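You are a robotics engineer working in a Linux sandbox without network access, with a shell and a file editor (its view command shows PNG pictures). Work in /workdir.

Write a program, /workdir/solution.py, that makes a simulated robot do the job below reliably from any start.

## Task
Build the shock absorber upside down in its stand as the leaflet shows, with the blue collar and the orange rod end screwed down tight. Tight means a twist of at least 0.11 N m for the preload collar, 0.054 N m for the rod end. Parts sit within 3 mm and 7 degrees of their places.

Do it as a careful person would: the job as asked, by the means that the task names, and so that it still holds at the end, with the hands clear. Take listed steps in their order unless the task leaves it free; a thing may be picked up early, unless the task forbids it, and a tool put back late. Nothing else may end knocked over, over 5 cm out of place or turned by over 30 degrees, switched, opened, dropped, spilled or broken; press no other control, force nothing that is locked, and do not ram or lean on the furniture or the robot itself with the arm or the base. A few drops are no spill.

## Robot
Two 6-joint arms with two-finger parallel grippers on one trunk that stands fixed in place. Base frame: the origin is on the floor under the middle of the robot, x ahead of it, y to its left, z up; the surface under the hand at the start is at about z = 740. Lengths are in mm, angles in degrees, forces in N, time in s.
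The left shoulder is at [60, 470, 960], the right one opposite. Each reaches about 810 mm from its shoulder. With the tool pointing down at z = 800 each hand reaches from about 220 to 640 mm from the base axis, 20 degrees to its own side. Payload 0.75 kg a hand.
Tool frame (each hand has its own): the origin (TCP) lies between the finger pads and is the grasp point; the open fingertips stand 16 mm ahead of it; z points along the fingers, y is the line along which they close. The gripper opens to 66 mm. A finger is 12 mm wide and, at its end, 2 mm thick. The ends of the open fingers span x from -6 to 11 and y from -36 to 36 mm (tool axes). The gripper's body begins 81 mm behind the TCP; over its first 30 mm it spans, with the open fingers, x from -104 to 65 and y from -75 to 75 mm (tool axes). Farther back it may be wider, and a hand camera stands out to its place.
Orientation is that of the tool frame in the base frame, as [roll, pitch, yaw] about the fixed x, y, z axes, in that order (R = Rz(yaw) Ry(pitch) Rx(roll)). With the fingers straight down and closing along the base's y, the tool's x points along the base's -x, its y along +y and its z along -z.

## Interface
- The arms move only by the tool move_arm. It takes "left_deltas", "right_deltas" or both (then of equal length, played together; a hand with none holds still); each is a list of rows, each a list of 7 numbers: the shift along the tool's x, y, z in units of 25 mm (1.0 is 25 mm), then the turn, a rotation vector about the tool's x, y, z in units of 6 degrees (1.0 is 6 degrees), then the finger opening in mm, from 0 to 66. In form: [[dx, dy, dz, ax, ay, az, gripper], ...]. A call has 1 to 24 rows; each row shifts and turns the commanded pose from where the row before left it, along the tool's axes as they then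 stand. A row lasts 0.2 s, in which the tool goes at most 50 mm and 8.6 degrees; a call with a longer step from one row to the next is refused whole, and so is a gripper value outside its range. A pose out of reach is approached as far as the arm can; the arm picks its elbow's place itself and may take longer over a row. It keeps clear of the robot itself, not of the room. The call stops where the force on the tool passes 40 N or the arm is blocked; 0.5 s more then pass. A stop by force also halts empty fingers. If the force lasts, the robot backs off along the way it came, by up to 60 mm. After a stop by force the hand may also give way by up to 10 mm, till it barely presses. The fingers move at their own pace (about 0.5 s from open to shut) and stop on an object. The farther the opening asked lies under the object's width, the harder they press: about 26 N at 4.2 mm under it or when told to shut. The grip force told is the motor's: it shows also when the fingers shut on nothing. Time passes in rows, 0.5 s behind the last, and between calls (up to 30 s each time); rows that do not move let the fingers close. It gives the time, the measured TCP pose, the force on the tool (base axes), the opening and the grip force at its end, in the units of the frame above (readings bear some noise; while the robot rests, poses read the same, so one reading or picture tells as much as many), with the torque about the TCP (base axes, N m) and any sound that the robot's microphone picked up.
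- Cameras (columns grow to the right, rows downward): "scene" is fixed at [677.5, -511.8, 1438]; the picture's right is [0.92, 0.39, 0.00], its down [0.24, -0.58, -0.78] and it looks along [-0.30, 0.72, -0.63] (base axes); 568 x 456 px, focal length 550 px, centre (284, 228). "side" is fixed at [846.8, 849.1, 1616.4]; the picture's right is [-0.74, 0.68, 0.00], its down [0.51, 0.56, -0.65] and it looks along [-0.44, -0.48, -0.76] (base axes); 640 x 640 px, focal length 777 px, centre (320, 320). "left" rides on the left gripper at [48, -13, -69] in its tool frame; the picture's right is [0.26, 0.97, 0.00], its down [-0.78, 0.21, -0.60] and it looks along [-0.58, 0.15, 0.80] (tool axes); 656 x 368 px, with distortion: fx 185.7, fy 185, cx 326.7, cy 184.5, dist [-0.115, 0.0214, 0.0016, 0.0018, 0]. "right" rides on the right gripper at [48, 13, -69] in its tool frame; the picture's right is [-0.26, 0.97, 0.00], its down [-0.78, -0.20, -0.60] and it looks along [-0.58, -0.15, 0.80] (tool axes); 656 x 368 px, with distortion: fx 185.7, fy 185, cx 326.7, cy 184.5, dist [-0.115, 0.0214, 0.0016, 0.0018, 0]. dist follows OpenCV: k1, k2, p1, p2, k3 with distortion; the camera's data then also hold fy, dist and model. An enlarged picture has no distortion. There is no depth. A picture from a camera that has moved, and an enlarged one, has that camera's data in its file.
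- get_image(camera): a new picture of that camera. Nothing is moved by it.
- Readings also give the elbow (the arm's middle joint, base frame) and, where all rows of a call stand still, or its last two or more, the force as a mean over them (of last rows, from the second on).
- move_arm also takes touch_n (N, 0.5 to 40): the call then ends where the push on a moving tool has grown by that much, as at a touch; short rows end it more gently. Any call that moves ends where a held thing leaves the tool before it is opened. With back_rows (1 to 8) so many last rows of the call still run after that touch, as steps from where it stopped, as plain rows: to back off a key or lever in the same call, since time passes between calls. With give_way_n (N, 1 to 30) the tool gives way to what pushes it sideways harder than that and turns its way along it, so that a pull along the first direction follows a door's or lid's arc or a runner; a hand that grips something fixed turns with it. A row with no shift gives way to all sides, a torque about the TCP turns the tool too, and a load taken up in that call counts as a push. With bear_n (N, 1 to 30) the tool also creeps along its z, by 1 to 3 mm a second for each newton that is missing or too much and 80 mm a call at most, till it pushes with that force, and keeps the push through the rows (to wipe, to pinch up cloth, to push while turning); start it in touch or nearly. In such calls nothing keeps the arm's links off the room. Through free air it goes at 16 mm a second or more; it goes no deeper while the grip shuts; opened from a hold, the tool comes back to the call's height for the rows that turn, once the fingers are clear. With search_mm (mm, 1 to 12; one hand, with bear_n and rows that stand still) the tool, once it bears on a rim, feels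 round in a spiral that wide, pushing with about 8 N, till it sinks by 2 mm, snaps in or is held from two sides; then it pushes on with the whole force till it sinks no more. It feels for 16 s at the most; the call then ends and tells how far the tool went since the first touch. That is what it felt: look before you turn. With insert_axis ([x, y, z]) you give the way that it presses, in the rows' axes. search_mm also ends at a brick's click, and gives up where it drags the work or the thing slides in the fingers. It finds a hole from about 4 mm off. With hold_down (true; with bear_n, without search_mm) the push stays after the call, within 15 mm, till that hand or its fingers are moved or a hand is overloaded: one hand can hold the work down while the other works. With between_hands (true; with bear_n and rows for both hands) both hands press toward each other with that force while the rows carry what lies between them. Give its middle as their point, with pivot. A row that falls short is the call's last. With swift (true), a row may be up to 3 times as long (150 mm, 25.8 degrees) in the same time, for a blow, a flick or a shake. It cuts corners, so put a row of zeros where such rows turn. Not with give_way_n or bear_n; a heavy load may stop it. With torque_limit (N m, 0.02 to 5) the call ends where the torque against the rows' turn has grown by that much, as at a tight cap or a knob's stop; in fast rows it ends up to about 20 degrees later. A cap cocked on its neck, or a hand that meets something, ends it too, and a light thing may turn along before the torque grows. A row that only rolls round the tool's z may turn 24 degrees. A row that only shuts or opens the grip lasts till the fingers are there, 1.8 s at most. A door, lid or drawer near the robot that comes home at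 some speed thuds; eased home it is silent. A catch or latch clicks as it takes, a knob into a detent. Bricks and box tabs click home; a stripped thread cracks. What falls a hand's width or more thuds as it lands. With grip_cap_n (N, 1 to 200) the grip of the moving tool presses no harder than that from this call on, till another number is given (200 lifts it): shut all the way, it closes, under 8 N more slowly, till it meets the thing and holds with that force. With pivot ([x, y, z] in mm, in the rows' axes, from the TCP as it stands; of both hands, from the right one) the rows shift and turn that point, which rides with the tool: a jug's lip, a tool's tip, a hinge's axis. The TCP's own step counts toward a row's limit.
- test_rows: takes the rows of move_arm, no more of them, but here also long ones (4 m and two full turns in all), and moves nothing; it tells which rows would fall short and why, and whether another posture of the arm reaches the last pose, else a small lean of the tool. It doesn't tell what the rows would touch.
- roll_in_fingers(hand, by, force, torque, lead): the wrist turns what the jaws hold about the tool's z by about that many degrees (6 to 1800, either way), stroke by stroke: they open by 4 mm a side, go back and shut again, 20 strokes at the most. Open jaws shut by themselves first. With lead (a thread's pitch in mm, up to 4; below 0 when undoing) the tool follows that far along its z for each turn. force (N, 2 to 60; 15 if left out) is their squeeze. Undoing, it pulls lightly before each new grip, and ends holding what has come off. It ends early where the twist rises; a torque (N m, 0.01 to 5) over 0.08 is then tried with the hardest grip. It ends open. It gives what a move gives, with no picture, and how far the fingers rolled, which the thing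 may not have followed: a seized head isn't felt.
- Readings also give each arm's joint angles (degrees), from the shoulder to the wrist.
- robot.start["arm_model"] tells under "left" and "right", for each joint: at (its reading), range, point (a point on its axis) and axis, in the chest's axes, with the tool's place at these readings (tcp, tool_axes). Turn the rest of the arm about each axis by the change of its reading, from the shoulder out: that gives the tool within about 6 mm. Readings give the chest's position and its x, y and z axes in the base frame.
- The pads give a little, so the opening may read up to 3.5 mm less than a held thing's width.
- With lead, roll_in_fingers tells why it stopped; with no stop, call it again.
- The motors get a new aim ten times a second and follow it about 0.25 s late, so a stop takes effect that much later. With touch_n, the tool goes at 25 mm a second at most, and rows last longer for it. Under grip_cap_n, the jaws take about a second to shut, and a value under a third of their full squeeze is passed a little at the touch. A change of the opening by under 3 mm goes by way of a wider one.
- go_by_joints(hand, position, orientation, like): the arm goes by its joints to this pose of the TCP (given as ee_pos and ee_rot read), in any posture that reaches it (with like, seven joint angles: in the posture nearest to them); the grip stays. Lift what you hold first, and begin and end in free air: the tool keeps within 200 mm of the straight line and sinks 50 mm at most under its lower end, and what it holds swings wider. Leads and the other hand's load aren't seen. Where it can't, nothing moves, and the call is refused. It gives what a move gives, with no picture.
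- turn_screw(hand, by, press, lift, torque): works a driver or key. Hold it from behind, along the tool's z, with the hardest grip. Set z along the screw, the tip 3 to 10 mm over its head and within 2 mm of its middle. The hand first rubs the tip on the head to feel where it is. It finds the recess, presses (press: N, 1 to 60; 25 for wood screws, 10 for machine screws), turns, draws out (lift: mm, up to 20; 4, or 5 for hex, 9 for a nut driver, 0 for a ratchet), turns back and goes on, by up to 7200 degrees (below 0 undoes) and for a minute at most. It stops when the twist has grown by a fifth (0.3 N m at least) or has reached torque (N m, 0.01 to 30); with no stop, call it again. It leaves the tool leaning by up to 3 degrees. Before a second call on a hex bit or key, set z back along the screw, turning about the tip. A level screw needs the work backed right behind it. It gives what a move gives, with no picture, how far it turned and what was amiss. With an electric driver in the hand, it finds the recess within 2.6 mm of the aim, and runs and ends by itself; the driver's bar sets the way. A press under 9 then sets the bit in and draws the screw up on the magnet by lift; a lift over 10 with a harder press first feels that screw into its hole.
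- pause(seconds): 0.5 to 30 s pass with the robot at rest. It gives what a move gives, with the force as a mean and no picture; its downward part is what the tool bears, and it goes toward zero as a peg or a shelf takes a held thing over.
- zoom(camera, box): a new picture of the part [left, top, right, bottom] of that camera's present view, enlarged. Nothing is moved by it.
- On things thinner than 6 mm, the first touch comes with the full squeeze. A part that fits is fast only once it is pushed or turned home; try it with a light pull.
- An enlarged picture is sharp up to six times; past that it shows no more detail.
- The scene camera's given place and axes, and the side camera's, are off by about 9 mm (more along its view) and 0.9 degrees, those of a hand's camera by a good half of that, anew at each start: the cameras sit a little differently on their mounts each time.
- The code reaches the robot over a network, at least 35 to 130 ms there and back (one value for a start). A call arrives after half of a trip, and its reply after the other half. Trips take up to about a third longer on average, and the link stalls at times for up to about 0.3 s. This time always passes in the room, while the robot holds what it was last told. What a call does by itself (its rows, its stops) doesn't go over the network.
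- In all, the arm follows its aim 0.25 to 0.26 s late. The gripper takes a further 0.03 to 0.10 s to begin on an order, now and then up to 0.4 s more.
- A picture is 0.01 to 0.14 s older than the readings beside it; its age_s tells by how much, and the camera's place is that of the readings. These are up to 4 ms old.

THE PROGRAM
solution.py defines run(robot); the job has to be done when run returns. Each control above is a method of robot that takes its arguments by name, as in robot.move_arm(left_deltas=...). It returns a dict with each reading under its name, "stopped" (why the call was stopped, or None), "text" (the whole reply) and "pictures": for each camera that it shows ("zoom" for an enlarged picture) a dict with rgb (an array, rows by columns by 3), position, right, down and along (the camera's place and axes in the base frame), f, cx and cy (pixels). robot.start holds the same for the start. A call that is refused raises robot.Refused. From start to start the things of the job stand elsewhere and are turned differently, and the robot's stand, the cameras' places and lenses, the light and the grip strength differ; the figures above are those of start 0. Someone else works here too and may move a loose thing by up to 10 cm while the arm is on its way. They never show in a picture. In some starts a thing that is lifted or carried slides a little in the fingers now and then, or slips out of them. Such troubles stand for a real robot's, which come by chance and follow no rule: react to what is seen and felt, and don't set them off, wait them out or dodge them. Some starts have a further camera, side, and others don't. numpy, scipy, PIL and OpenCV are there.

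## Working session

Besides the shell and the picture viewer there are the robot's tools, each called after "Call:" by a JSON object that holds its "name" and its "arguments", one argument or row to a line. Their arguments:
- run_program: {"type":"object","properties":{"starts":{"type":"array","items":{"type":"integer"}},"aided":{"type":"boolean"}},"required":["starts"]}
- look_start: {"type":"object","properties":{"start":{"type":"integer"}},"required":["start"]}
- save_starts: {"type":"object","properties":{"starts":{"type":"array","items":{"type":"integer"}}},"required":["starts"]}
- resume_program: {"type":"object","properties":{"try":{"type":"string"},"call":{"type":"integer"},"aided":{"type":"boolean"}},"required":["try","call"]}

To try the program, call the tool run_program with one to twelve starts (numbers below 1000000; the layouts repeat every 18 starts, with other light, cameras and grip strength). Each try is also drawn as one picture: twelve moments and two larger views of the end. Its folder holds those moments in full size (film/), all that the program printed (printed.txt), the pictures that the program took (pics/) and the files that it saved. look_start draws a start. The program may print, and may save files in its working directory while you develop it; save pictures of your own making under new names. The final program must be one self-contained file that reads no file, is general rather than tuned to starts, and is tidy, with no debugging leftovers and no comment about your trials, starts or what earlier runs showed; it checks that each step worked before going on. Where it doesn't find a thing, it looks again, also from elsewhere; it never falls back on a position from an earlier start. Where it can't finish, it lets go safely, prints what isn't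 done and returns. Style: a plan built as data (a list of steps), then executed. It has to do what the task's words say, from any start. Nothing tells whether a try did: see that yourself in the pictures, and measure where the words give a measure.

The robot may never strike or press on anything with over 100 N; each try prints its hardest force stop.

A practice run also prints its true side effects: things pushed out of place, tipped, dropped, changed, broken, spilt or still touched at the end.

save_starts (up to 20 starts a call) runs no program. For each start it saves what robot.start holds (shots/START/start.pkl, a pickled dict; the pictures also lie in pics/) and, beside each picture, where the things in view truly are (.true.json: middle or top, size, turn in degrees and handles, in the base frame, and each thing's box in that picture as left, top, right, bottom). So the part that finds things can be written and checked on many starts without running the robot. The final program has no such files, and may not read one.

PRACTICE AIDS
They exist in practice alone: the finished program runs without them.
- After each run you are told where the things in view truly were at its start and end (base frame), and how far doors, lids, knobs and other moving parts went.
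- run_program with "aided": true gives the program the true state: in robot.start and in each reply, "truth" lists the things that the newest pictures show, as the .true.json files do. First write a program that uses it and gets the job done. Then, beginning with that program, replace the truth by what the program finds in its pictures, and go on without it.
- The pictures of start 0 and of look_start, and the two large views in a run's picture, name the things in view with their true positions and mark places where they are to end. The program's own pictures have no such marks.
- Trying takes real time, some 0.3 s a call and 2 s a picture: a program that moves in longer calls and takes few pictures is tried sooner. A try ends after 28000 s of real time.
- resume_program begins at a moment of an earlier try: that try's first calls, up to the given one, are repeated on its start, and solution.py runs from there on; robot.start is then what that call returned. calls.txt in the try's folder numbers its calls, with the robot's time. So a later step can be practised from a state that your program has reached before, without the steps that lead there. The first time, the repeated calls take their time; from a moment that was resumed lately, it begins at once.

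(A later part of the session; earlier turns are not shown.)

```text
truly, parts that move: throttle lever slides from -22 (shut) to 22 (open) mm: -0 at the start, -0 to -0 on the way, -0 at the end; transmitter power switch turns from -12 (shut) to 12 (open) degrees: -12 at the start, -12 to -12 on the way, -12 at the end; steering wheel turns from -35 (shut) to 35 (open) degrees: -0 at the start, -0 to -0 on the way, -0 at the end; soldering station switch turns from -12 (shut) to 12 (open) degrees: -12 at the start, -12 to -12 on the way, -12 at the end; left tow shackle turns from 0 (shut) to 100 (open) degrees: 0 at the start, 0 to 0 on the way, 0 at the end; temperature dial turns from 0 (shut) to 240 (open) degrees: 0 at the start, 0 to 0 on the way, 0 at the end; right tow shackle turns from 0 (shut) to 100 (open) degrees: 0 at the start, 0 to 0 on the way, 0 at the end; left front truck wheel turns from 0 (shut) to 360 (open) degrees: 0 at the start, 0 to 0 on the way, 0 at the end
The shock absorber is built.

start 111: the program ran to its end; ended at 1254 s after 785 calls; force stops 0; side effects: none; picture: runs/029_start111/film.png
truly, at the start (base frame, mm): shock stand middle [375.0, 115.0, 755.0], turned 62.0 degrees; shock body middle [389.0, -75.0, 804.0], turned -80.0 degrees; bump stop middle [462.0, -5.0, 745.0], turned 61.0 degrees; coil spring middle [388.0, 14.0, 772.0], turned 71.0 degrees; spring seat middle [469.0, -85.0, 746.0], turned 104.0 degrees; preload collar middle [312.0, -207.0, 748.0], turned 169.0 degrees; rod end middle [252.0, 11.0, 753.0], turned 57.0 degrees; spare tailgate middle [543.0, 214.0, 745.0], turned -101.0 degrees; leaflet middle [360.0, 445.0, 873.0], turned -89.0 degrees; shock parts holder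 middle [366.0, -130.0, 751.0], turned -80.0 degrees; spare hood middle [561.0, 50.0, 744.0], turned -77.0 degrees; roof hatch middle [543.0, 363.0, 744.0], turned -73.0 degrees; sponge middle [670.0, 140.0, 756.0]; throttle lever middle [540.0, -221.0, 796.0], slid to -0.0 (shut -22.0, open 22.0); lamp board jig middle [535.0, -110.0, 749.0], turned -90.0 degrees; paint cup middle [650.0, 355.0, 771.0], turned -90.0 degrees
truly, at the end (base frame, mm): shock stand middle [381.0, 111.0, 755.0], turned 58.0 degrees; shock body middle [381.0, 110.0, 813.0], turned 55.0 degrees; bump stop middle [381.0, 110.0, 832.0], turned -161.0 degrees; coil spring middle [381.0, 111.0, 821.0], turned 65.0 degrees; spring seat middle [381.0, 111.0, 855.0], turned -159.0 degrees; preload collar middle [381.0, 110.0, 785.0], turned 98.0 degrees; rod end middle [381.0, 110.0, 875.0], turned 174.0 degrees; leaflet middle [360.0, 445.0, 873.0], turned -89.0 degrees; temperature dial middle [412.0, -602.0, 816.0], turned to 0.0 degrees (shut 0.0, open 240.0); left tow shackle middle [322.0, -660.0, 827.0], turned to 0.0 degrees (shut 0.0, open 100.0); right tow shackle middle [378.0, -660.0, 827.0], turned to 0.0 degrees (shut 0.0, open 100.0); soldering station middle [517.0, -600.0, 794.0], turned -90.0 degrees; steering wheel middle [546.0, -305.0, 789.0], turned to -0.0 degrees (shut -35.0, open 35.0); iron cord middle [484.0, -475.0, 748.0]; sandpaper sheet middle [333.0, -596.0, 741.0], its own corners [[356.0, -544.0, 740.0], [277.0, -586.0, 740.0], [310.0, -648.0, 740.0], [389.0, -606.0, 740.0]], 100% lying open; transmitter power switch middle [528.0, -258.0, 780.0], turned to -12.0 degrees (shut -12.0, open 12.0)
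truly, parts that move: throttle lever slides from -22 (shut) to 22 (open) mm: -0 at the start, -0 to -0 on the way, -0 at the end; transmitter power switch turns from -12 (shut) to 12 (open) degrees: -12 at the start, -12 to -12 on the way, -12 at the end; steering wheel turns from -35 (shut) to 35 (open) degrees: -0 at the start, -0 to -0 on the way, -0 at the end; temperature dial turns from 0 (shut) to 240 (open) degrees: 0 at the start, 0 to 0 on the way, 0 at the end; left tow shackle turns from 0 (shut) to 100 (open) degrees: 0 at the start, 0 to 0 on the way, 0 at the end; right tow shackle turns from 0 (shut) to 100 (open) degrees: 0 at the start, 0 to 0 on the way, 0 at the end
put the coil spring on: the coil spring has slipped from the fingers
The shock absorber is built.

start 108: the program ran to its end; ended at 998 s after 673 calls; force stops 0; side effects: none; picture: runs/029_start108/film.png
truly, at the start (base frame, mm): shock stand middle [352.0, 237.0, 755.0], turned 163.0 degrees; shock body middle [413.0, 45.0, 804.0], turned -90.0 degrees; bump stop middle [320.0, -178.0, 745.0], turned -29.0 degrees; coil spring middle [398.0, 115.0, 772.0], turned -135.0 degrees; spring seat middle [316.0, 12.0, 749.0], turned -116.0 degrees; preload collar middle [299.0, 150.0, 744.0], turned 94.0 degrees; rod end middle [458.0, -77.0, 753.0], turned 86.0 degrees; shock parts holder middle [381.0, -5.0, 751.0], turned -90.0 degrees; throttle lever middle [540.0, -71.0, 796.0], slid to -0.0 (shut -22.0, open 22.0); transmitter power switch middle [528.0, -108.0, 780.0], turned to -12.0 degrees (shut -12.0, open 12.0); steering wheel middle [546.0, -155.0, 789.0], turned to -0.0 degrees (shut -35.0, open 35.0); transmitter battery middle [563.0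, -105.0, 786.0], turned -86.0 degrees; spare tailgate middle [543.0, 364.0, 745.0], turned -101.0 degrees; radio transmitter middle [557.0, -114.0, 788.0], turned -86.0 degrees; spare hood middle [561.0, 200.0, 744.0], turned -77.0 degrees; lamp board jig middle [535.0, 40.0, 749.0], turned -90.0 degrees
truly, at the end (base frame, mm): shock stand middle [353.0, 239.0, 755.0], turned 157.0 degrees; shock body middle [353.0, 239.0, 813.0], turned -26.0 degrees; bump stop middle [353.0, 238.0, 832.0], turned -97.0 degrees; coil spring middle [353.0, 239.0, 821.0], turned -128.0 degrees; spring seat middle [353.0, 239.0, 855.0], turned 155.0 degrees; preload collar middle [353.0, 239.0, 785.0], turned 128.0 degrees; rod end middle [353.0, 239.0, 875.0], turned -175.0 degrees; temperature dial middle [412.0, -452.0, 816.0], turned to 0.0 degrees (shut 0.0, open 240.0); leaflet middle [343.0, 601.0, 873.0], turned -89.0 degrees; soldering station middle [517.0, -450.0, 794.0], turned -90.0 degrees; sandpaper sheet middle [333.0, -446.0, 741.0], its own corners [[356.0, -394.0, 740.0], [277.0, -436.0, 740.0], [310.0, -498.0, 740.0], [389.0, -456.0, 740.0]], 100% lying open; left front truck wheel middle [254.0, -606.0, 793.0], turned to 0.0 degrees (shut 0.0, open 360.0); iron cord middle [484.0, -325.0, 748.0]; right front truck wheel middle [446.0, -606.0, 793.0], turned to 0.0 degrees (shut 0.0, open 360.0); spare tailgate middle [543.0, 364.0, 745.0], turned -101.0 degrees; soldering iron middle [602.0, -265.0, 788.0], turned -90.0 degrees
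truly, parts that move: throttle lever slides from -22 (shut) to 22 (open) mm: -0 at the start, -0 to -0 on the way, -0 at the end; transmitter power switch turns from -12 (shut) to 12 (open) degrees: -12 at the start, -12 to -12 on the way, -12 at the end; steering wheel turns from -35 (shut) to 35 (open) degrees: -0 at the start, -0 to -0 on the way, -0 at the end; temperature dial turns from 0 (shut) to 240 (open) degrees: 0 at the start, 0 to 0 on the way, 0 at the end; right tow shackle turns from 0 (shut) to 100 (open) degrees: 0 at the start, 0 to 0 on the way, 0 at the end; left tow shackle turns from 0 (shut) to 100 (open) degrees: 0 at the start, 0 to 0 on the way, 0 at the end; left front truck wheel turns from 0 (shut) to 360 (open) degrees: 0 at the start, 0 to 0 on the way, 0 at the end; right front truck wheel turns from 0 (shut) to 360 (open) degrees: 0 at the start, 0 to 0 on the way, 0 at the end
The shock absorber is built.

start 122: the program ran to its end; ended at 1154 s after 730 calls; force stops 0; side effects: none; picture: runs/029_start122/film.png
truly, at the start (base frame, mm): shock stand middle [341.0, 84.0, 755.0], turned -82.0 degrees; shock body middle [403.0, -114.0, 804.0], turned -94.0 degrees; bump stop middle [263.0, 14.0, 745.0], turned 31.0 degrees; coil spring middle [412.0, -329.0, 772.0], turned -99.0 degrees; spring seat middle [350.0, -57.0, 746.0], turned -142.0 degrees; preload collar middle [251.0, -195.0, 744.0], turned -1.0 degrees; rod end middle [450.0, -20.0, 753.0], turned 143.0 degrees; shock parts holder middle [367.0, -162.0, 751.0], turned -94.0 degrees; leaflet middle [366.0, 366.0, 873.0], turned -91.0 degrees; throttle lever middle [540.0, -221.0, 796.0], slid to -0.0 (shut -22.0, open 22.0); lamp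 board jig middle [535.0, -110.0, 749.0], turned -90.0 degrees; transmitter power switch middle [528.0, -258.0, 780.0], turned to -12.0 degrees (shut -12.0, open 12.0); spare tailgate middle [543.0, 214.0, 745.0], turned -101.0 degrees; transmitter battery middle [563.0, -255.0, 786.0], turned -86.0 degrees; spare hood middle [561.0, 51.0, 744.0], turned -77.0 degrees; radio transmitter middle [557.0, -264.0, 788.0], turned -86.0 degrees
truly, at the end (base frame, mm): shock stand middle [332.0, 55.0, 755.0], turned -90.0 degrees; shock body middle [332.0, 55.0, 813.0], turned 87.0 degrees; bump stop middle [333.0, 55.0, 832.0], turned -80.0 degrees; coil spring middle [333.0, 56.0, 821.0], turned -76.0 degrees; spring seat middle [333.0, 55.0, 855.0], turned -49.0 degrees; preload collar middle [332.0, 55.0, 785.0], turned -112.0 degrees; rod end middle [332.0, 55.0, 875.0], turned 164.0 degrees; leaflet middle [366.0, 366.0, 873.0], turned -91.0 degrees; temperature dial middle [412.0, -602.0, 816.0], turned to 0.0 degrees (shut 0.0, open 240.0); left tow shackle middle [322.0, -660.0, 827.0], turned to 0.0 degrees (shut 0.0, open 100.0); soldering station switch middle [394.0, -554.0, 762.0], turned to -12.0 degrees (shut -12.0, open 12.0); right tow shackle middle [378.0, -660.0, 827.0], turned to 0.0 degrees (shut 0.0, open 100.0); soldering station middle [517.0, -599.0, 794.0], turned -90.0 degrees; iron cord middle [484.0, -475.0, 748.0]; sandpaper sheet middle [333.0, -596.0, 741.0], its own corners [[356.0, -544.0, 740.0], [277.0, -586.0, 740.0], [310.0, -648.0, 740.0], [389.0, -606.0, 740.0]], 100% lying open; steering wheel middle [546.0, -305.0, 789.0], turned to -0.0 degrees (shut -35.0, open 35.0)
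truly, parts that move: throttle lever slides from -22 (shut) to 22 (open) mm: -0 at the start, -0 to -0 on the way, -0 at the end; transmitter power switch turns from -12 (shut) to 12 (open) degrees: -12 at the start, -12 to -12 on the way, -12 at the end; steering wheel turns from -35 (shut) to 35 (open) degrees: -0 at the start, -0 to -0 on the way, -0 at the end; temperature dial turns from 0 (shut) to 240 (open) degrees: 0 at the start, 0 to 0 on the way, 0 at the end; soldering station switch turns from -12 (shut) to 12 (open) degrees: -12 at the start, -12 to -12 on the way, -12 at the end; left tow shackle turns from 0 (shut) to 100 (open) degrees: 0 at the start, 0 to 0 on the way, 0 at the end; right tow shackle turns from 0 (shut) to 100 (open) degrees: 0 at the start, 0 to 0 on the way, 0 at the end
The shock absorber is built.
```

```bash
cd /workdir/dev; python sum.py 029; cat ../src/60_job.py
```

```text
== 96 L6 real 2343 grip 34 cpu=242 [' [-1.4  0.2  0.2  2.2 -2.3 -0.7] [ 0.  -0.3  1.3 -1.2 -0.5  2.9]']
    144    !! FAKE DROP preload collar [317.9  29.5 792. ]
    147 TROUBLE put the preload collar on: fake drop
    340    !! FAKE DROP bump stop [379.5 103.  792.2]
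    343 TROUBLE put the bump stop on: fake drop
    400    !! stopped in row 1 (left hand): the held thing left the tool; the commanded pose is now the measured one
    400 TROUBLE put the bump stop on: the fingers missed the bump stop
    616    !! FAKE DROP rod end [501.8 -30.8 799. ]
    619 TROUBLE put the rod end on: fake drop
    preload collar short by 0.0 gap 30.0 -93:-0.06/-2 -87:0.20/14 -84:0.21/15 -81:0.21/14 -78:0.24/14 -76:0.34/12 -73:0.30/13
    rod end short by -1.0 105:0.03/6 113:-0.01/8 121:0.04/8 129:0.10/6 132:0.08/8 135:0.06/6 142:0.10/5 145:0.21/6 147:0.31/6
    MOVED preload collar 144 [312.0, 36.0, 780.0] -> 145 [311.0, 37.0, 744.0] 0
    MOVED bump stop 340 [376.0, 110.0, 782.0] -> 341 [360.0, 121.0, 746.0] 90
    MOVED rod end 616 [504.0, -28.0, 785.0] -> 617 [523.0, -20.0, 748.0] 88
== 105 L15 real 2040 grip 33 cpu=176 [' [ 0.7 -0.4  0.7 -2.1  0.1  2.5] [-0.1 -0.4  0.5  0.3  0.5 -4.8]']
    317    !! left hand out of reach, approached as far as the arm can: row 4 (row 4: joint 2 at its end (1 is at the shoulder); short by 4.0 mm and 1.0 degrees)
    317 TROUBLE put the coil spring on: the left arm was stopped: it fell short
    455    !! FAKE DROP rod end [372.9  -1.5 798.3]
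    458 TROUBLE put the rod end on: fake drop
    preload collar short by 0.0 -20:0.17/17 -17:0.09/15 -10:0.18/16 -7:0.26/14 -4:0.20/15 -1:0.22/14 2:0.25/16 5:0.32/14 7:0.42/13
    rod end short by -2.0 110:0.00/8 118:0.06/7 126:0.07/6 129:0.13/10 132:0.08/11 135:0.09/5 138:0.15/10 140:0.23/5 142:0.37/13
    MOVED rod end 455 [376.0, 2.0, 784.0] -> 456 [378.0, 6.0, 748.0] 82
== 106 L16 real 2017 grip 34 cpu=179 [' [-1.2  0.1  0.2  3.8 -0.3  0.6] [-0.6  0.  -0.2  2.6 -0.9 -5.4]']
    509    !! FAKE DROP rod end [ 334.8 -158.1  799.3]
    512 TROUBLE put the rod end on: fake drop
    preload collar short by 0.0 -18:0.03/15 -11:0.08/16 -4:0.17/16 -0:0.14/16 2:0.17/18 5:0.21/16 8:0.17/17 10:0.29/15 13:0.35/12
    rod end short by -1.0 109:0.07/8 117:0.11/8 121:0.03/9 128:0.12/9 131:0.12/10 134:0.14/8 137:0.12/5 139:0.18/9 142:0.36/9
    MOVED rod end 509 [332.0, -165.0, 786.0] -> 510 [318.0, -229.0, 748.0] 83
== 107 L17 real 2976 grip 27 cpu=330 [' [ 0.2  0.7 -1.9 -1.7 -2.8  1.5] [-0.7  1.2 -1.5 -1.  -0.  -2.8]']
    405 TROUBLE put the shock body into the stand: the shock body does not go into its place
    665 TROUBLE put the shock body into the stand: the shock body does not go into its place
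    679 TROUBLE put the shock body into the stand: the shock body has moved
    936 TROUBLE put the shock body into the stand: the shock body does not go into its place
   1073    !! stopped in row 1 (left hand): the held thing left the tool; the commanded pose is now the measured one
   1073 TROUBLE put the shock body into the stand: the left arm was stopped: stopped in row 1 (left hand): the held 
   1112 TROUBLE put the shock body into the stand: no hand can get at the shock body
   1113 TROUBLE Not done: put the shock body into the stand; put the preload collar on; screw the preload collar tig
    MOVED shock body 1071 [362.0, 198.0, 842.0] -> 1072 [314.0, 285.0, 750.0] 93
== 108 L0 real 1724 grip 21 cpu=144 [' [-0.6 -0.3  0.9  2.  -1.4  2.2] [-0.5  1.3 -1.   0.4  0.6 -1.4]']
    preload collar short by 4.0 -157:-0.04/-2 -149:0.11/18 -147:0.11/17 -144:0.21/17 -141:0.18/19 -139:0.21/20 -136:0.23/20 -133:0.27/20 -129:0.27/20
    rod end short by 0.0 100:0.05/6 108:0.04/5 115:0.04/7 123:0.10/5 126:0.04/7 134:0.11/6 137:0.13/6 140:0.21/5 142:0.33/5
== 109 L1 real 2670 grip 34 cpu=269 [' [-1.1 -0.   0.5  4.   2.7  3.5] [-0.3 -0.2  0.2  2.   2.1  0.7]']
    104    !! FAKE DROP shock body [480.2 -43.9 847.9]
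    107 TROUBLE put the shock body into the stand: fake drop
    172    !! stopped in row 24 (right hand): the held thing left the tool; the commanded pose is now the measured one
    172 TROUBLE put the shock body into the stand: the right arm was stopped: stopped in row 24 (right hand): the he
    preload collar short by 0.0 164.0 gap 30.0 -156:0.01/1 -151:0.24/12 -148:0.22/12 -145:0.24/14 -142:0.21/15 -140:0.34/10
    rod end short by -1.0 59:0.08/5 63:0.10/8 65:0.12/8 68:0.12/9 71:0.16/11 74:0.13/8 77:0.14/6 80:0.24/6 82:0.34/3
    MOVED shock body 104 [491.0, -49.0, 843.0] -> 105 [544.0, -26.0, 752.0] 93
    MOVED shock body 171 [543.0, -24.0, 784.0] -> 172 [479.0, 11.0, 750.0] 93
== 110 L2 real 1900 grip 34 cpu=175 [' [-0.5  0.5 -0.5  2.3  2.5 -3.2] [ 0.7 -0.1  0.5 -1.5  0.7 -1.6]']
    preload collar short by -1.0 -5:0.10/17 3:0.12/16 11:0.17/14 14:0.22/14 17:0.25/13 20:0.29/17 23:0.23/17 25:0.32/18 28:0.41/14
    rod end short by 1.0 25:-0.02/8 33:0.02/6 41:0.02/9 49:0.03/9 57:0.08/8 65:0.10/11 68:0.09/6 70:0.21/6 72:0.29/6
== 111 L3 real 2084 grip 34 cpu=183 [' [ 1.7 -1.   1.7 -4.2 -0.6  0.3] [ 0.6  0.1 -0.1 -1.2 -0.1 -2.7]']
    407 TROUBLE put the coil spring on: the coil spring has slipped from the fingers
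    preload collar short by 0.0 61.0 gap 30.3 -112:0.00/-0 -106:0.19/15 -104:0.17/14 -100:0.21/13 -98:0.30/17 -95:0.37/15
    rod end short by -2.0 99:0.02/9 107:0.04/7 114:0.04/7 122:0.11/6 125:0.08/6 133:0.11/6 136:0.14/5 138:0.21/8 141:0.34/8
== 115 L7 real 1864 grip 32 cpu=174 [' [-0.1 -0.2  0.4  0.7 -0.9 -2.3] [-0.4  0.3 -0.8  1.7 -0.2 -2.9]']
    102    !! FAKE DROP shock body [475.6  34.8 843.9]
    105 TROUBLE put the shock body into the stand: fake drop
    181    !! left hand out of reach, approached as far as the arm can: row 6 (row 6: joint 5 at its end (1 is at the shoulder); short by 16.0 mm and 0.0 degrees)
    181 TROUBLE put the shock body into the stand: the left arm was stopped: it fell short
    182    !! left hand out of reach, approached as far as the arm can: row 1 (row 1: joint 5 at its end (1 is at the shoulder); short by 9.0 mm and 0.0 degrees)
    182 TROUBLE put the shock body into the stand: the left arm was stopped: it fell short
    preload collar short by 0.0 -43:0.16/13 -40:0.13/13 -37:0.18/13 -34:0.18/14 -31:0.19/14 -28:0.16/13 -25:0.24/14 -23:0.29/12 -20:0.38/16
    rod end short by -1.0 105:0.04/8 113:0.10/7 115:0.13/7 118:0.12/4 122:0.10/2 124:0.12/9 127:0.11/8 130:0.17/9 132:0.24/8
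    MOVED shock body 102 [471.0, 35.0, 838.0] -> 103 [466.0, 42.0, 819.0] 3
    MOVED shock body 103 [466.0, 42.0, 819.0] -> 104 [410.0, 43.0, 757.0] 100
== 117 L9 real 2271 grip 28 cpu=208 [' [ 0.3 -0.1  0.3 -0.1  1.4 -1.1] [ 0.4  0.6 -0.7 -0.6  1.3 -3.2]']
    100    !! FAKE DROP shock body [517.6   6.7 843.2]
    103 TROUBLE put the shock body into the stand: fake drop
    177    !! left hand out of reach, approached as far as the arm can: row 6 (row 6: joint 5 at its end (1 is at the shoulder); short by 8.0 mm and 0.0 degrees)
    177 TROUBLE put the shock body into the stand: the left arm was stopped: it fell short
    178    !! left hand out of reach, approached as far as the arm can: row 2 (row 2: joint 5 at its end (1 is at the shoulder); short by 8.0 mm and 0.0 degrees)
    178 TROUBLE put the shock body into the stand: the left arm was stopped: it fell short
    preload collar short by 0.0 -54:0.15/18 -51:0.19/16 -48:0.20/16 -45:0.21/15 -42:0.26/16 -39:0.25/16 -36:0.26/16 -34:0.30/13 -30:0.30/13
    rod end short by -1.0 56:0.02/12 64:0.06/6 72:0.09/13 75:0.09/8 78:0.10/6 81:0.12/6 84:0.13/11 87:0.20/7 88:0.30/6
    MOVED shock body 100 [522.0, 4.0, 838.0] -> 101 [423.0, 52.0, 751.0] 100
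    MOVED shock body 101 [423.0, 52.0, 751.0] -> 102 [379.0, 30.0, 750.0] 93
== 120 L12 real 3397 grip 34 step) [' [ 1.1 -0.1 -0.  -2.2  1.7 -0.1] [ 1.7  0.9 -0.7 -4.1 -0.3  1.8]']
    111    !! FAKE DROP shock body [480.3  40.4 844.6]
    114 TROUBLE put the shock body into the stand: fake drop
    458 TROUBLE put the shock body into the stand: the shock body does not go into its place
    714 TROUBLE put the shock body into the stand: the shock body does not go into its place
   1220 TROUBLE put the rod end on: no hand can get at the rod end
   1251 TROUBLE put the rod end on: no hand can get at the rod end
   1284 TROUBLE put the rod end on: no hand can get at the rod end
   1317 TROUBLE put the rod end on: no hand can get at the rod end
   1356 TROUBLE put the rod end on: no hand can get at the rod end
   1388 TROUBLE put the rod end on: no hand can get at the rod end
   1388 TROUBLE Traceback (most recent call last):
   1388 TROUBLE   File "solution.py", line 1957, in run
   1388 TROUBLE     try: _run(LOG)
   1388 TROUBLE          ~~~~^^^^^
   1388 TROUBLE   File "solution.py", line 1870, in run
   1388 TROUBLE     perform(robot, job, last_step)
   1388 TROUBLE     ~~~~~~~^^^^^^^^^^^^^^^^^^^^^^^
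   1388 TROUBLE   File "solution.py", line 1951, in perform
   1388 TROUBLE     say(f'STEP {step.what}  t={LOG.t:.0f} real={time.time() - T0:.0f} cpu={time.process_time():.0f}'
   1388 TROUBLE                                                                                                     
   1388 TROUBLE   File "solution.py", line 1858, in perform
   1388 TROUBLE     step.action(job, *step.arguments)
   1388 TROUBLE     ~~~~~~~~~~~^^^^^^^^^^^^^^^^^^^^^^
   1388 TROUBLE   File "solution.py", line 1339, in withdraw
   1388 TROUBLE     self.park(arm)
   1388 TROUBLE     ~~~~~~~~~^^^^^
   1388 TROUBLE   File "solution.py", line 1326, in park
   1388 TROUBLE     arm.follow(self.bench.route(arm, goal))
   1388 TROUBLE     ~~~~~~~~~~^^^^^^^^^^^^^^^^^^^^^^^^^^^^^
   1388 TROUBLE   File "solution.py", line 777, in follow
   1388 TROUBLE     stopped = self._send(commands + commands[-1:] * 2)
   1388 TROUBLE   File "solution.py", line 1919, in g
   1388 TROUBLE     r = f(self, *a, **k); x = after and after(self, r, *a)
   1388 TROUBLE   File "solution.py", line 759, in _send
   1388 TROUBLE     reply = self.robot.move_arm(**{self.hand + "_deltas": rows[first:first + 24].tolist()}, **option
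   1388 TROUBLE   File "solution.py", line 1889, in f
   1388 TROUBLE     if time.time() - T0 > LIMIT or len(TROUBLES) > MOST: raise SystemError('dev limit')
   1388 TROUBLE                                                          ^^^^^^^^^^^^^^^^^^^^^^^^^^^^^^
   1388 TROUBLE SystemError: dev limit
    preload collar short by 0.0 -39:0.05/17 -31:0.05/16 -23:0.10/14 -15:0.07/15 -8:0.12/15 -0:0.18/14 3:0.21/14 5:0.32/14 8:0.39/14
    MOVED shock body 111 [478.0, 41.0, 827.0] -> 112 [488.0, 40.0, 818.0] 16
    MOVED shock body 112 [488.0, 40.0, 818.0] -> 113 [540.0, 80.0, 754.0] 87
    MOVED rod end 112 [508.0, 90.0, 753.0] -> 113 [516.0, 154.0, 745.0] 96
== 122 L14 real 1896 grip 33 cpu=164 [' [ 0.6 -0.3  1.   0.8 -0.2 -0.6] [ 0.8  0.2 -0.2  0.4 -2.8 -0.8]']
    preload collar short by 0.0 8:0.05/13 15:0.08/16 23:0.13/16 26:0.22/15 29:0.17/16 32:0.22/18 35:0.22/17 37:0.34/14 40:0.38/14
    rod end short by 0.0 110:0.04/10 118:0.05/6 126:0.10/5 129:0.10/10 132:0.13/11 135:0.10/11 138:0.14/12 140:0.25/12 142:0.35/11
# --------------------------------------------------------------------- job

# Where a hand looks out from, above everything on the bench: x, y to its own side, lean, and yaw to that side.
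LOOKOUTS = ((300, 150, 0, -15), (380, 110, 5, -15), (430, 130, 15, -15))
TURNED_LOOKOUTS = ((390, 95, 0, 30), (440, 170, 0, -100))
FAR_LOOKOUTS = ((260, 330, 0, 0), (450, 330, 10, 0), (500, 220, 25, -30), (440, 170, 0, 150))
OVER_SHOCK = TABLE + 175
PARKED = (295, 380, 0, -25)
TILES = ((137, 0, 347, 180), (307, 0, 517, 180))
WIDE = (137, 0, 517, 210)
NEARBY = grid(range(-8, 9), range(-8, 9), [0]) * 1.5
GLIMPSED, SEEN, CLEARLY_SEEN = 0.2, 0.35, 0.55
# The shifts (along the camera's uncertain direction) and turns with which a part is offered to its place.
FEELING_FOR_SHAFT = ((0, 0), (0, 0), (1.5, 0), (-1.5, 0), (3, 0), (-3, 0))
FEELING_FOR_SLOT = ((0, 0), (0, 8), (0, -8), (2, 0), (-2, 0), *((0, yaw) for yaw in (22, -22, 45, -45, 68, -68, 90)))


def lookout(arm, x, y, lean, yaw, height=1045):
    return shift([x, arm.side * y, height]) @ turn(Z, arm.side * yaw) @ turn(Y, -lean) @ DOWN


class Job:
    def __init__(self, robot):
        self.arms = [Arm(robot, hand) for hand in ("left", "right")]
        self.bench = Bench()
        self.places = self.bench.places
        self.stand_slid = False
        self.turned = {}
        self.free_twists = [0.03]   # read while a thread ran freely: the wrist's own friction

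    # ---- moving about

    def travel(self, arm, goal):
        """Take an arm to a pose, with the other one out of the way."""
        for other in self.arms:
            if other is not arm:
                self.park(other)
        arm.follow(self.bench.route(arm, goal))

    def park(self, arm):
        goal = lookout(arm, *PARKED, height=1090)
        if norm(origin(arm.pose) - origin(goal)) > 30:
            arm.follow(self.bench.route(arm, goal))

    def raise_hands(self):
        for arm in self.arms:
            arm.rise(1060, 25)

    def let_go(self):
        for arm in self.arms:
            if arm.load:
                self.set_down(arm)

    def withdraw(self):
        for arm in self.arms:
            self.park(arm)

    # ---- looking

    def calibrate(self):
        sightings = []
        for arm in self.arms:
            mounted, before = False, len(sightings)
            for where in LOOKOUTS[::-1] + TURNED_LOOKOUTS:
                self.travel(arm, lookout(arm, *where))
                mounted = mounted or arm.find_mount()
                wide = arm.view(WIDE)
                for kind in (STAND, HOLDER) if mounted else ():
                    sure, pose = spot(wide, kind)
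                    if sure > GLIMPSED:
                        view = arm.look(carry(pose, kind.corners()), 8)
                        sure, pose = refine(view, kind, [pose], np.array([10, 10, 10, 4, 4, 4]))
                    if sure > CLEARLY_SEEN:
                        sightings.append((arm, kind, arm.pose, pose))
            if len(sightings) < before + 2:
                raise Trouble(f"the {arm.hand} camera saw too little of the stand and the holder")
        calibrate(sightings)

    def survey(self, *wanted):
        """Find all loose things; where a wanted one is missing, look from farther afield too."""
        loose = [kind for kind in (STAND, HOLDER, LEAFLET, BODY, SPRING, COLLAR, ROD_END, SEAT, BUMP_STOP)
                 if kind not in self.bench.built and (kind in PARTS or kind not in self.places)]
        views = []
        for lookouts in (LOOKOUTS, TURNED_LOOKOUTS + FAR_LOOKOUTS):
            for arm in sorted(self.arms, key=lambda arm: abs(origin(arm.pose)[1])):
                arm.opening = 66
                for where in lookouts:
                    self.travel(arm, lookout(arm, *where))
                    views += [arm.view(box) for box in TILES]
            for kind in loose:
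                self.places.pop(kind, None)
< truncated lines 219-392 >
...   raise Trouble(f"the {kind.name} does not stay put")

    def align_with_holder(self, arm):
        """A body standing in the holder hides its tab, which lies along the holder."""
        body = self.places[BODY]
        if axis_of(body)[2] > 0.9 and origin(body)[2] > TABLE + 3:
            holder = shift((origin(body) - carry(self.places[HOLDER], HOLDER.patch)) * [1, 1, 0]) @ self.places[HOLDER]
            view = arm.look(carry(holder, HOLDER.corners()), 14).behind(self.bench.blinds())
            sure, pose = refine(view, HOLDER, [holder], np.array([5, 5, 0.3, 0.3, 0.3, 8]))
            self.places[HOLDER] = pose if sure > SEEN else holder
            if sure < SEEN:
                self.recognise(HOLDER, [arm.view(WIDE)])
            self.places[BODY] = shift(origin(body)) @ turn(Z, yaw_of(self.places[HOLDER]))

    def take(self, kind):
        """Grip a thing where it lies."""
        grasp = self.approach(kind)
        arm, pad = grasp.arm, HANDLING[kind].pad()

        def goal():
            place = self.places[kind]
            if HANDLING[kind].is_round():
                place = shift(kind.middle(place) - kind.middle(grasp.place)) @ grasp.place
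            return place @ grasp.grip

        arm.settle(backed(goal(), 18), pad, 2)
        arm.move(backed(goal(), 5), 6)
        arm.settle(goal(), pad)
        if self.examine(arm, kind) > 5:
            raise Trouble(f"the {kind.name} has moved")
        arm.settle(goal(), pad)
        held = inverse(arm.pose) @ goal() @ inverse(grasp.grip)
        held[1, 3] = inverse(grasp.grip)[1, 3]
        arm.pinch(HANDLING[kind].width(grasp.grip))
        arm.load, arm.load_pose = kind, held
        if not arm.holds():
            arm.snags.append(arm.pose)
            raise Trouble(f"the fingers missed the {kind.name}")
        return grasp

    def lift(self, arm):
        """Lift a part just gripped. Seen where it still stands, it also tells the hand's true height."""
        kind = arm.load
        self.examine_load(arm)
        place = self.bench.lifted_from = self.places.pop(kind)
        if axis_of(place)[2] > 0.99:
            arm.trim(0.6 * np.clip(carry(place - arm.pose @ arm.load_pose, Z * HANDLING[kind].hold)[2], -4, 4))
        start, foot = arm.pose, origin(arm.load_pose)
        for height in (6, 12, 18) if kind is BODY else ():
            arm.nudge(foot, carry(start, foot) - carry(arm.pose, foot), (origin(arm.pose) - origin(start))[2] - height)
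        arm.move(arm.raised(start, origin(start)[2] + 35), 10)
        self.examine_load(arm)

    def set_down(self, arm):
        """Put the held part on a bare spot."""
        kind = arm.load
        for leeway in (5, 8, 14, 20, 30):
            grip = inverse(arm.load_pose)
            targets, costs = self.bench.resting_costs(arm, kind, backed(grip, np.c_[[0, 4, 12]]))
            if np.isinf(costs.min()):
                break
            target = targets[(costs + [0, 10, 20]).min(1).argmin()]
            self.travel(arm, shift(Z * 30) @ target @ inverse(arm.load_pose))
            if self.examine_load(arm) > leeway:
                continue
            arm.move(shift(Z * 12) @ target @ inverse(arm.load_pose), 8)
            arm.lower(origin(arm.load_pose), shift(origin(target)), origin(target)[2] - 0.5, 3, 15)
            if origin(arm.pose @ arm.load_pose)[2] < origin(target)[2] + leeway:
                arm.release(14)
                self.places[kind] = levelled(target) if axis_of(target)[2] > 0.5 else target
                arm.move(backed(arm.pose, 50), 12)
                return
            self.bench.room = np.minimum(self.bench.room, norm(self.bench.CELLS - origin(target)) - 20)
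            arm.rise(origin(arm.pose)[2] + 30)
        raise Trouble(f"the {kind.name} cannot be set down as it is held")

    def hover(self, arm):
        """Bring the held part over its place and measure both. Gives the turn in which it can go in, if any."""
        kind, bench = arm.load, self.bench
        for _ in range(4):
            targets, costs = bench.mounting_costs(arm, kind, inverse(arm.load_pose)[None])
            if np.isinf(costs.min()) or angle_between(axis_of(arm.load_pose), -Z) > HANDLING[kind].lean * 1.3 + 5:
                break
            target = targets[costs.argmin()]
            spin = inverse(bench.seated(kind)) @ target
            goal = hovering(target @ inverse(arm.load_pose), bench.way_in(kind) + 18)
            self.travel(arm, arm.raised(goal, 0))
            swung, moved = self.examine_load(arm), self.examine_stand(arm)
            if swung < 6 and moved < 15:
                return spin
        return None

    def insert(self, arm):
        """Lower the held part into its place and let go of it there; feel about for it if need be."""
        kind, handling, way_in = arm.load, HANDLING[arm.load], self.bench.way_in(arm.load)

        def foot():
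            return origin(inverse(self.bench.seated(kind)) @ arm.pose @ arm.load_pose)

        def lower(height, step, tolerance):
            line = shift(offset * unit(arm.pose[:3, 0] * [1, 1, 0])) @ self.bench.seated(kind)
            return arm.lower(origin(arm.load_pose), line, origin(line)[2] + height, step, tolerance)

        last_yaw = 0
        for offset, yaw in FEELING_FOR_SLOT if kind is BODY else FEELING_FOR_SHAFT:
            arm.load_pose, last_yaw = arm.load_pose @ turn(Z, yaw - last_yaw), yaw
            spin = self.hover(arm)
            if spin is None:
                break
            if kind is not BODY:
                self.examine_shaft(arm)
            entry = self.bench.seated(kind) @ shift(Z * (way_in + 12)) @ spin
            arm.move(arm.reaching(entry @ inverse(arm.load_pose)), 8)
            lower(way_in + 5, 4, 1.5)
            if self.examine_load(arm) < 6 and (foot()[2] > way_in or norm(foot()[:2]) < 2):
                if lower(way_in - 4, 2.5, 0.6) and lower(handling.thread + 6, 8, 2):
                    lower(handling.thread + 0.5, 3, 1.2)
                self.examine_load(arm)
            if foot()[2] < handling.caught and norm(foot()[:2]) < 4 + abs(offset):
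                self.leave(arm)
                return
            arm.rise(origin(arm.pose)[2] + way_in + 14 - foot()[2])
        self.set_down(arm)
        raise Trouble(f"the {kind.name} does not go into its place")

    def leave(self, arm):
        """Let go of a part that is in its place; the rod end is first given a start on its thread."""
        kind = arm.load
        self.turned[kind] = 90 * (kind is ROD_END)
        if self.turned[kind]:
            arm.bear(7)
            arm.roll(self.turned[kind], 12)
        arm.bear(min(arm.push, 1))
        arm.release()
        arm.move(arm.reaching(backed(arm.pose, 30)), 10)
        arm.rise(OVER_SHOCK, 20)

    def come_down(self, kind):
        """Bring the builder's open fingers down over a part on the shock."""
        arm = self.bench.builder
        arm.opening = HANDLING[kind].opening()
        for _ in range(3):
            self.travel(arm, arm.raised(self.bench.stroke(kind)[0], OVER_SHOCK))
            if self.examine_stand(arm) < 8:
                arm.move(arm.reaching(backed(self.bench.stroke(kind)[0], 12)), 15)
                return
        raise Trouble("the stand does not stay put")

    def grip_mounted(self, kind, tool):
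        """Grip a part on the shock, with the hand turned like the pose tool."""
        arm, handling = self.bench.builder, HANDLING[kind]
        arm.roll(arm.linkage.angles(tool)[5] - arm.angles[5], 22)
        self.examine_stand(arm)
        self.examine_mounted(arm, kind, [origin(inverse(self.bench.seated(kind)) @ self.places[kind])[2]])
        tools = self.bench.rolling_costs(kind, self.places[kind])[0]
        arm.settle(shift(origin(tools[0]) - origin(tool)) @ tool, handling.pad() * Z, 1.2)
        arm.grip(0)
        if not -3.8 < arm.gap - handling.width(inverse(self.places[kind]) @ arm.pose) < 1.2:
            raise Trouble(f"the fingers missed the {kind.name}")

    def pull_off(self, kind):
        """Take a part that has stuck too high off the shock again."""
        arm = self.bench.builder
        self.come_down(kind)
        self.grip_mounted(kind, self.bench.stroke(kind)[0])
        arm.load, arm.load_pose = kind, inverse(arm.pose) @ self.places.pop(kind)
        arm.rise(OVER_SHOCK + HANDLING[kind].hold)

    # ---- the steps

    def position_stand(self):
        """Slide the stand a little if the builder lacks the reach or the room to screw where it is."""
        if self.stand_slid or not self.bench.stand_shift().any():
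            return
        arm = self.take(STAND).arm
        self.stand_slid = True
        arm.drag(self.bench.stand_shift())
        self.places[STAND] = levelled(arm.pose @ arm.load_pose)
        arm.release(30)
        arm.move(arm.raised(backed(arm.pose, 80), 0), 12)
        self.examine_stand(arm)

    def mount(self, kind):
        """Bring a part to its place on the shock and see that it is there."""
        for _ in range(10):
            holding = [arm for arm in self.arms if arm.load is kind]
            if holding:
                self.insert(holding[0])
                continue
            if kind not in self.places or self.bench.over(STAND, kind.middle(self.places[kind]), -30):
                self.places.pop(kind, None)
                height = self.inspect(kind)
                if height is None:
                    self.survey(kind)
                elif height > HANDLING[kind].thread + 4:
                    self.pull_off(kind)
                else:
                    self.bench.built.append(kind)
                    return
                continue
            grasp = self.take(kind)
            self.lift(grasp.arm)
            if not grasp.direct:
                self.set_down(grasp.arm)
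        raise Trouble(f"the {kind.name} is still not in its place")

    def tighten(self, kind):
        """Screw a part down, stroke by stroke, until it is tight."""
        arm, handling = self.bench.builder, HANDLING[kind]
        self.come_down(kind)
        resisted = 0
        for _ in range(40):
            to_go = handling.winding() - self.turned.setdefault(kind, 0)
            if to_go < -1080:
                break
            tool, length = self.bench.stroke(kind)
            self.grip_mounted(kind, tool)
            first, across = arm.angles[5], 90 * round((yaw_of(self.places[kind]) - yaw_of(arm.pose)) / 90)
            self.run_down(arm, first + min(length, to_go - 50))
            resisted = resisted + 1 if self.pull_tight(arm, handling, first + length, to_go) else 0
            self.turned[kind] += arm.angles[5] - first
            self.places[kind] = self.places[kind] @ turn(Z, yaw_of(arm.pose) + across - yaw_of(self.places[kind]))
            arm.bear(1)
            arm.grip(handling.opening())
            early = self.turned[kind] < handling.winding() - 150
            if resisted >= (2 if early else 1):
                arm.rise(OVER_SHOCK, 15)
                return
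        raise Trouble(f"the {kind.name} turns without getting tight")

    def run_down(self, arm, last):
        """Turn a part briskly along the free stretch of its thread, up to the tool roll last."""
        arm.bear(6)
        while arm.angles[5] < last - 3:
            if arm.roll(min(110, last - arm.angles[5]), 16, torque_limit=0.15):
                return
            self.free_twists.append(arm.twist)

    def pull_tight(self, arm, handling, last, to_go):
        """Turn a part gently up to the tool roll last, holding the stand down. Gives whether it became tight.

        Once the thread is used up, less margin is asked for, since weak fingers slide first.
        """
        enough = handling.twist * (0.75 if to_go < 0 else 1)
        yaw, lowest, twists = yaw_of(self.places[STAND]), origin(arm.pose)[2] - 4, [0]
        while arm.angles[5] < last - 3 and (len(twists) < 6 or origin(arm.pose)[2] > lowest):
            arm.bear(max(arm.push, handling.press))
            arm.roll(min(3 if twists[-1] > 0.4 * handling.twist else 8, last - arm.angles[5]), 11)
            twists.append(arm.twist - np.median(self.free_twists))
            if min(twists[-2:]) > enough or twists[-1] > enough + 0.1:
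                return True
            if twists[-1] > 0.4 * handling.twist or len(twists) % 3 == 0:
                self.examine_stand(arm)
                if wrap(yaw - yaw_of(self.places[STAND])) > 5:
                    return True
        return False

    def look_over(self):
        height = self.inspect(ROD_END)
        if height is None or abs(height) > 7:
            raise Trouble("the rod end is not seen in its place")

    def recover(self):
        """After a trouble, open fingers that hold no loose part, and lift the hands clear."""
        for arm in self.arms:
            if arm.opening == 0 and (arm.load is STAND or not arm.holds()):
                arm.bear(min(arm.push, 2))
                arm.release(max(14, 40 - arm.gap))
            height = OVER_SHOCK + (HANDLING[arm.load].hold if arm.load else 0)
            if origin(arm.pose)[2] < height - 10:
                arm.rise(height, 12)


@dataclass(frozen=True)
class Step:
    what: str
    action: object
    arguments: tuple = ()
    tries: int = 6


PLAN = [
    Step("raise the hands", Job.raise_hands),
    Step("calibrate cameras and arms", Job.calibrate, tries=2),
    Step("find the things", Job.survey, tries=2),
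    Step("bring the stand within reach", Job.position_stand),
    Step("put the shock body into the stand", Job.mount, (BODY,)),
    Step("put the preload collar on", Job.mount, (COLLAR,)),
    Step("screw the preload collar tight", Job.tighten, (COLLAR,)),
    Step("put the bump stop on", Job.mount, (BUMP_STOP,)),
    Step("put the coil spring on", Job.mount, (SPRING,)),
    Step("put the spring seat on", Job.mount, (SEAT,)),
    Step("put the rod end on", Job.mount, (ROD_END,)),
    Step("screw the rod end tight", Job.tighten, (ROD_END,)),
    Step("look the finished shock over", Job.look_over, tries=2),
    Step("take the hands clear", Job.withdraw),
]
WIND_DOWN = [
    Step("put down what is held", Job.let_go, tries=2),
    Step("take the hands clear", Job.withdraw, tries=2),
]


def perform(robot, job, step):
    """Try a step until it works. Gives whether it did."""
    for attempt in range(step.tries + 1):
        try:
            if attempt:
                job.recover()
            if attempt < step.tries:
                step.action(job, *step.arguments)
                return True
        except (Trouble, robot.Refused) as trouble:
            print(f"{step.what}: {trouble}")
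    return False


def run(robot):
    job = Job(robot)
    for number, step in enumerate(PLAN):
        if not perform(robot, job, step):
            for last_step in WIND_DOWN:
                perform(robot, job, last_step)
            print("Not done: " + "; ".join(step.what for step in PLAN[number:]))
            return
    print("The shock absorber is built.")
```

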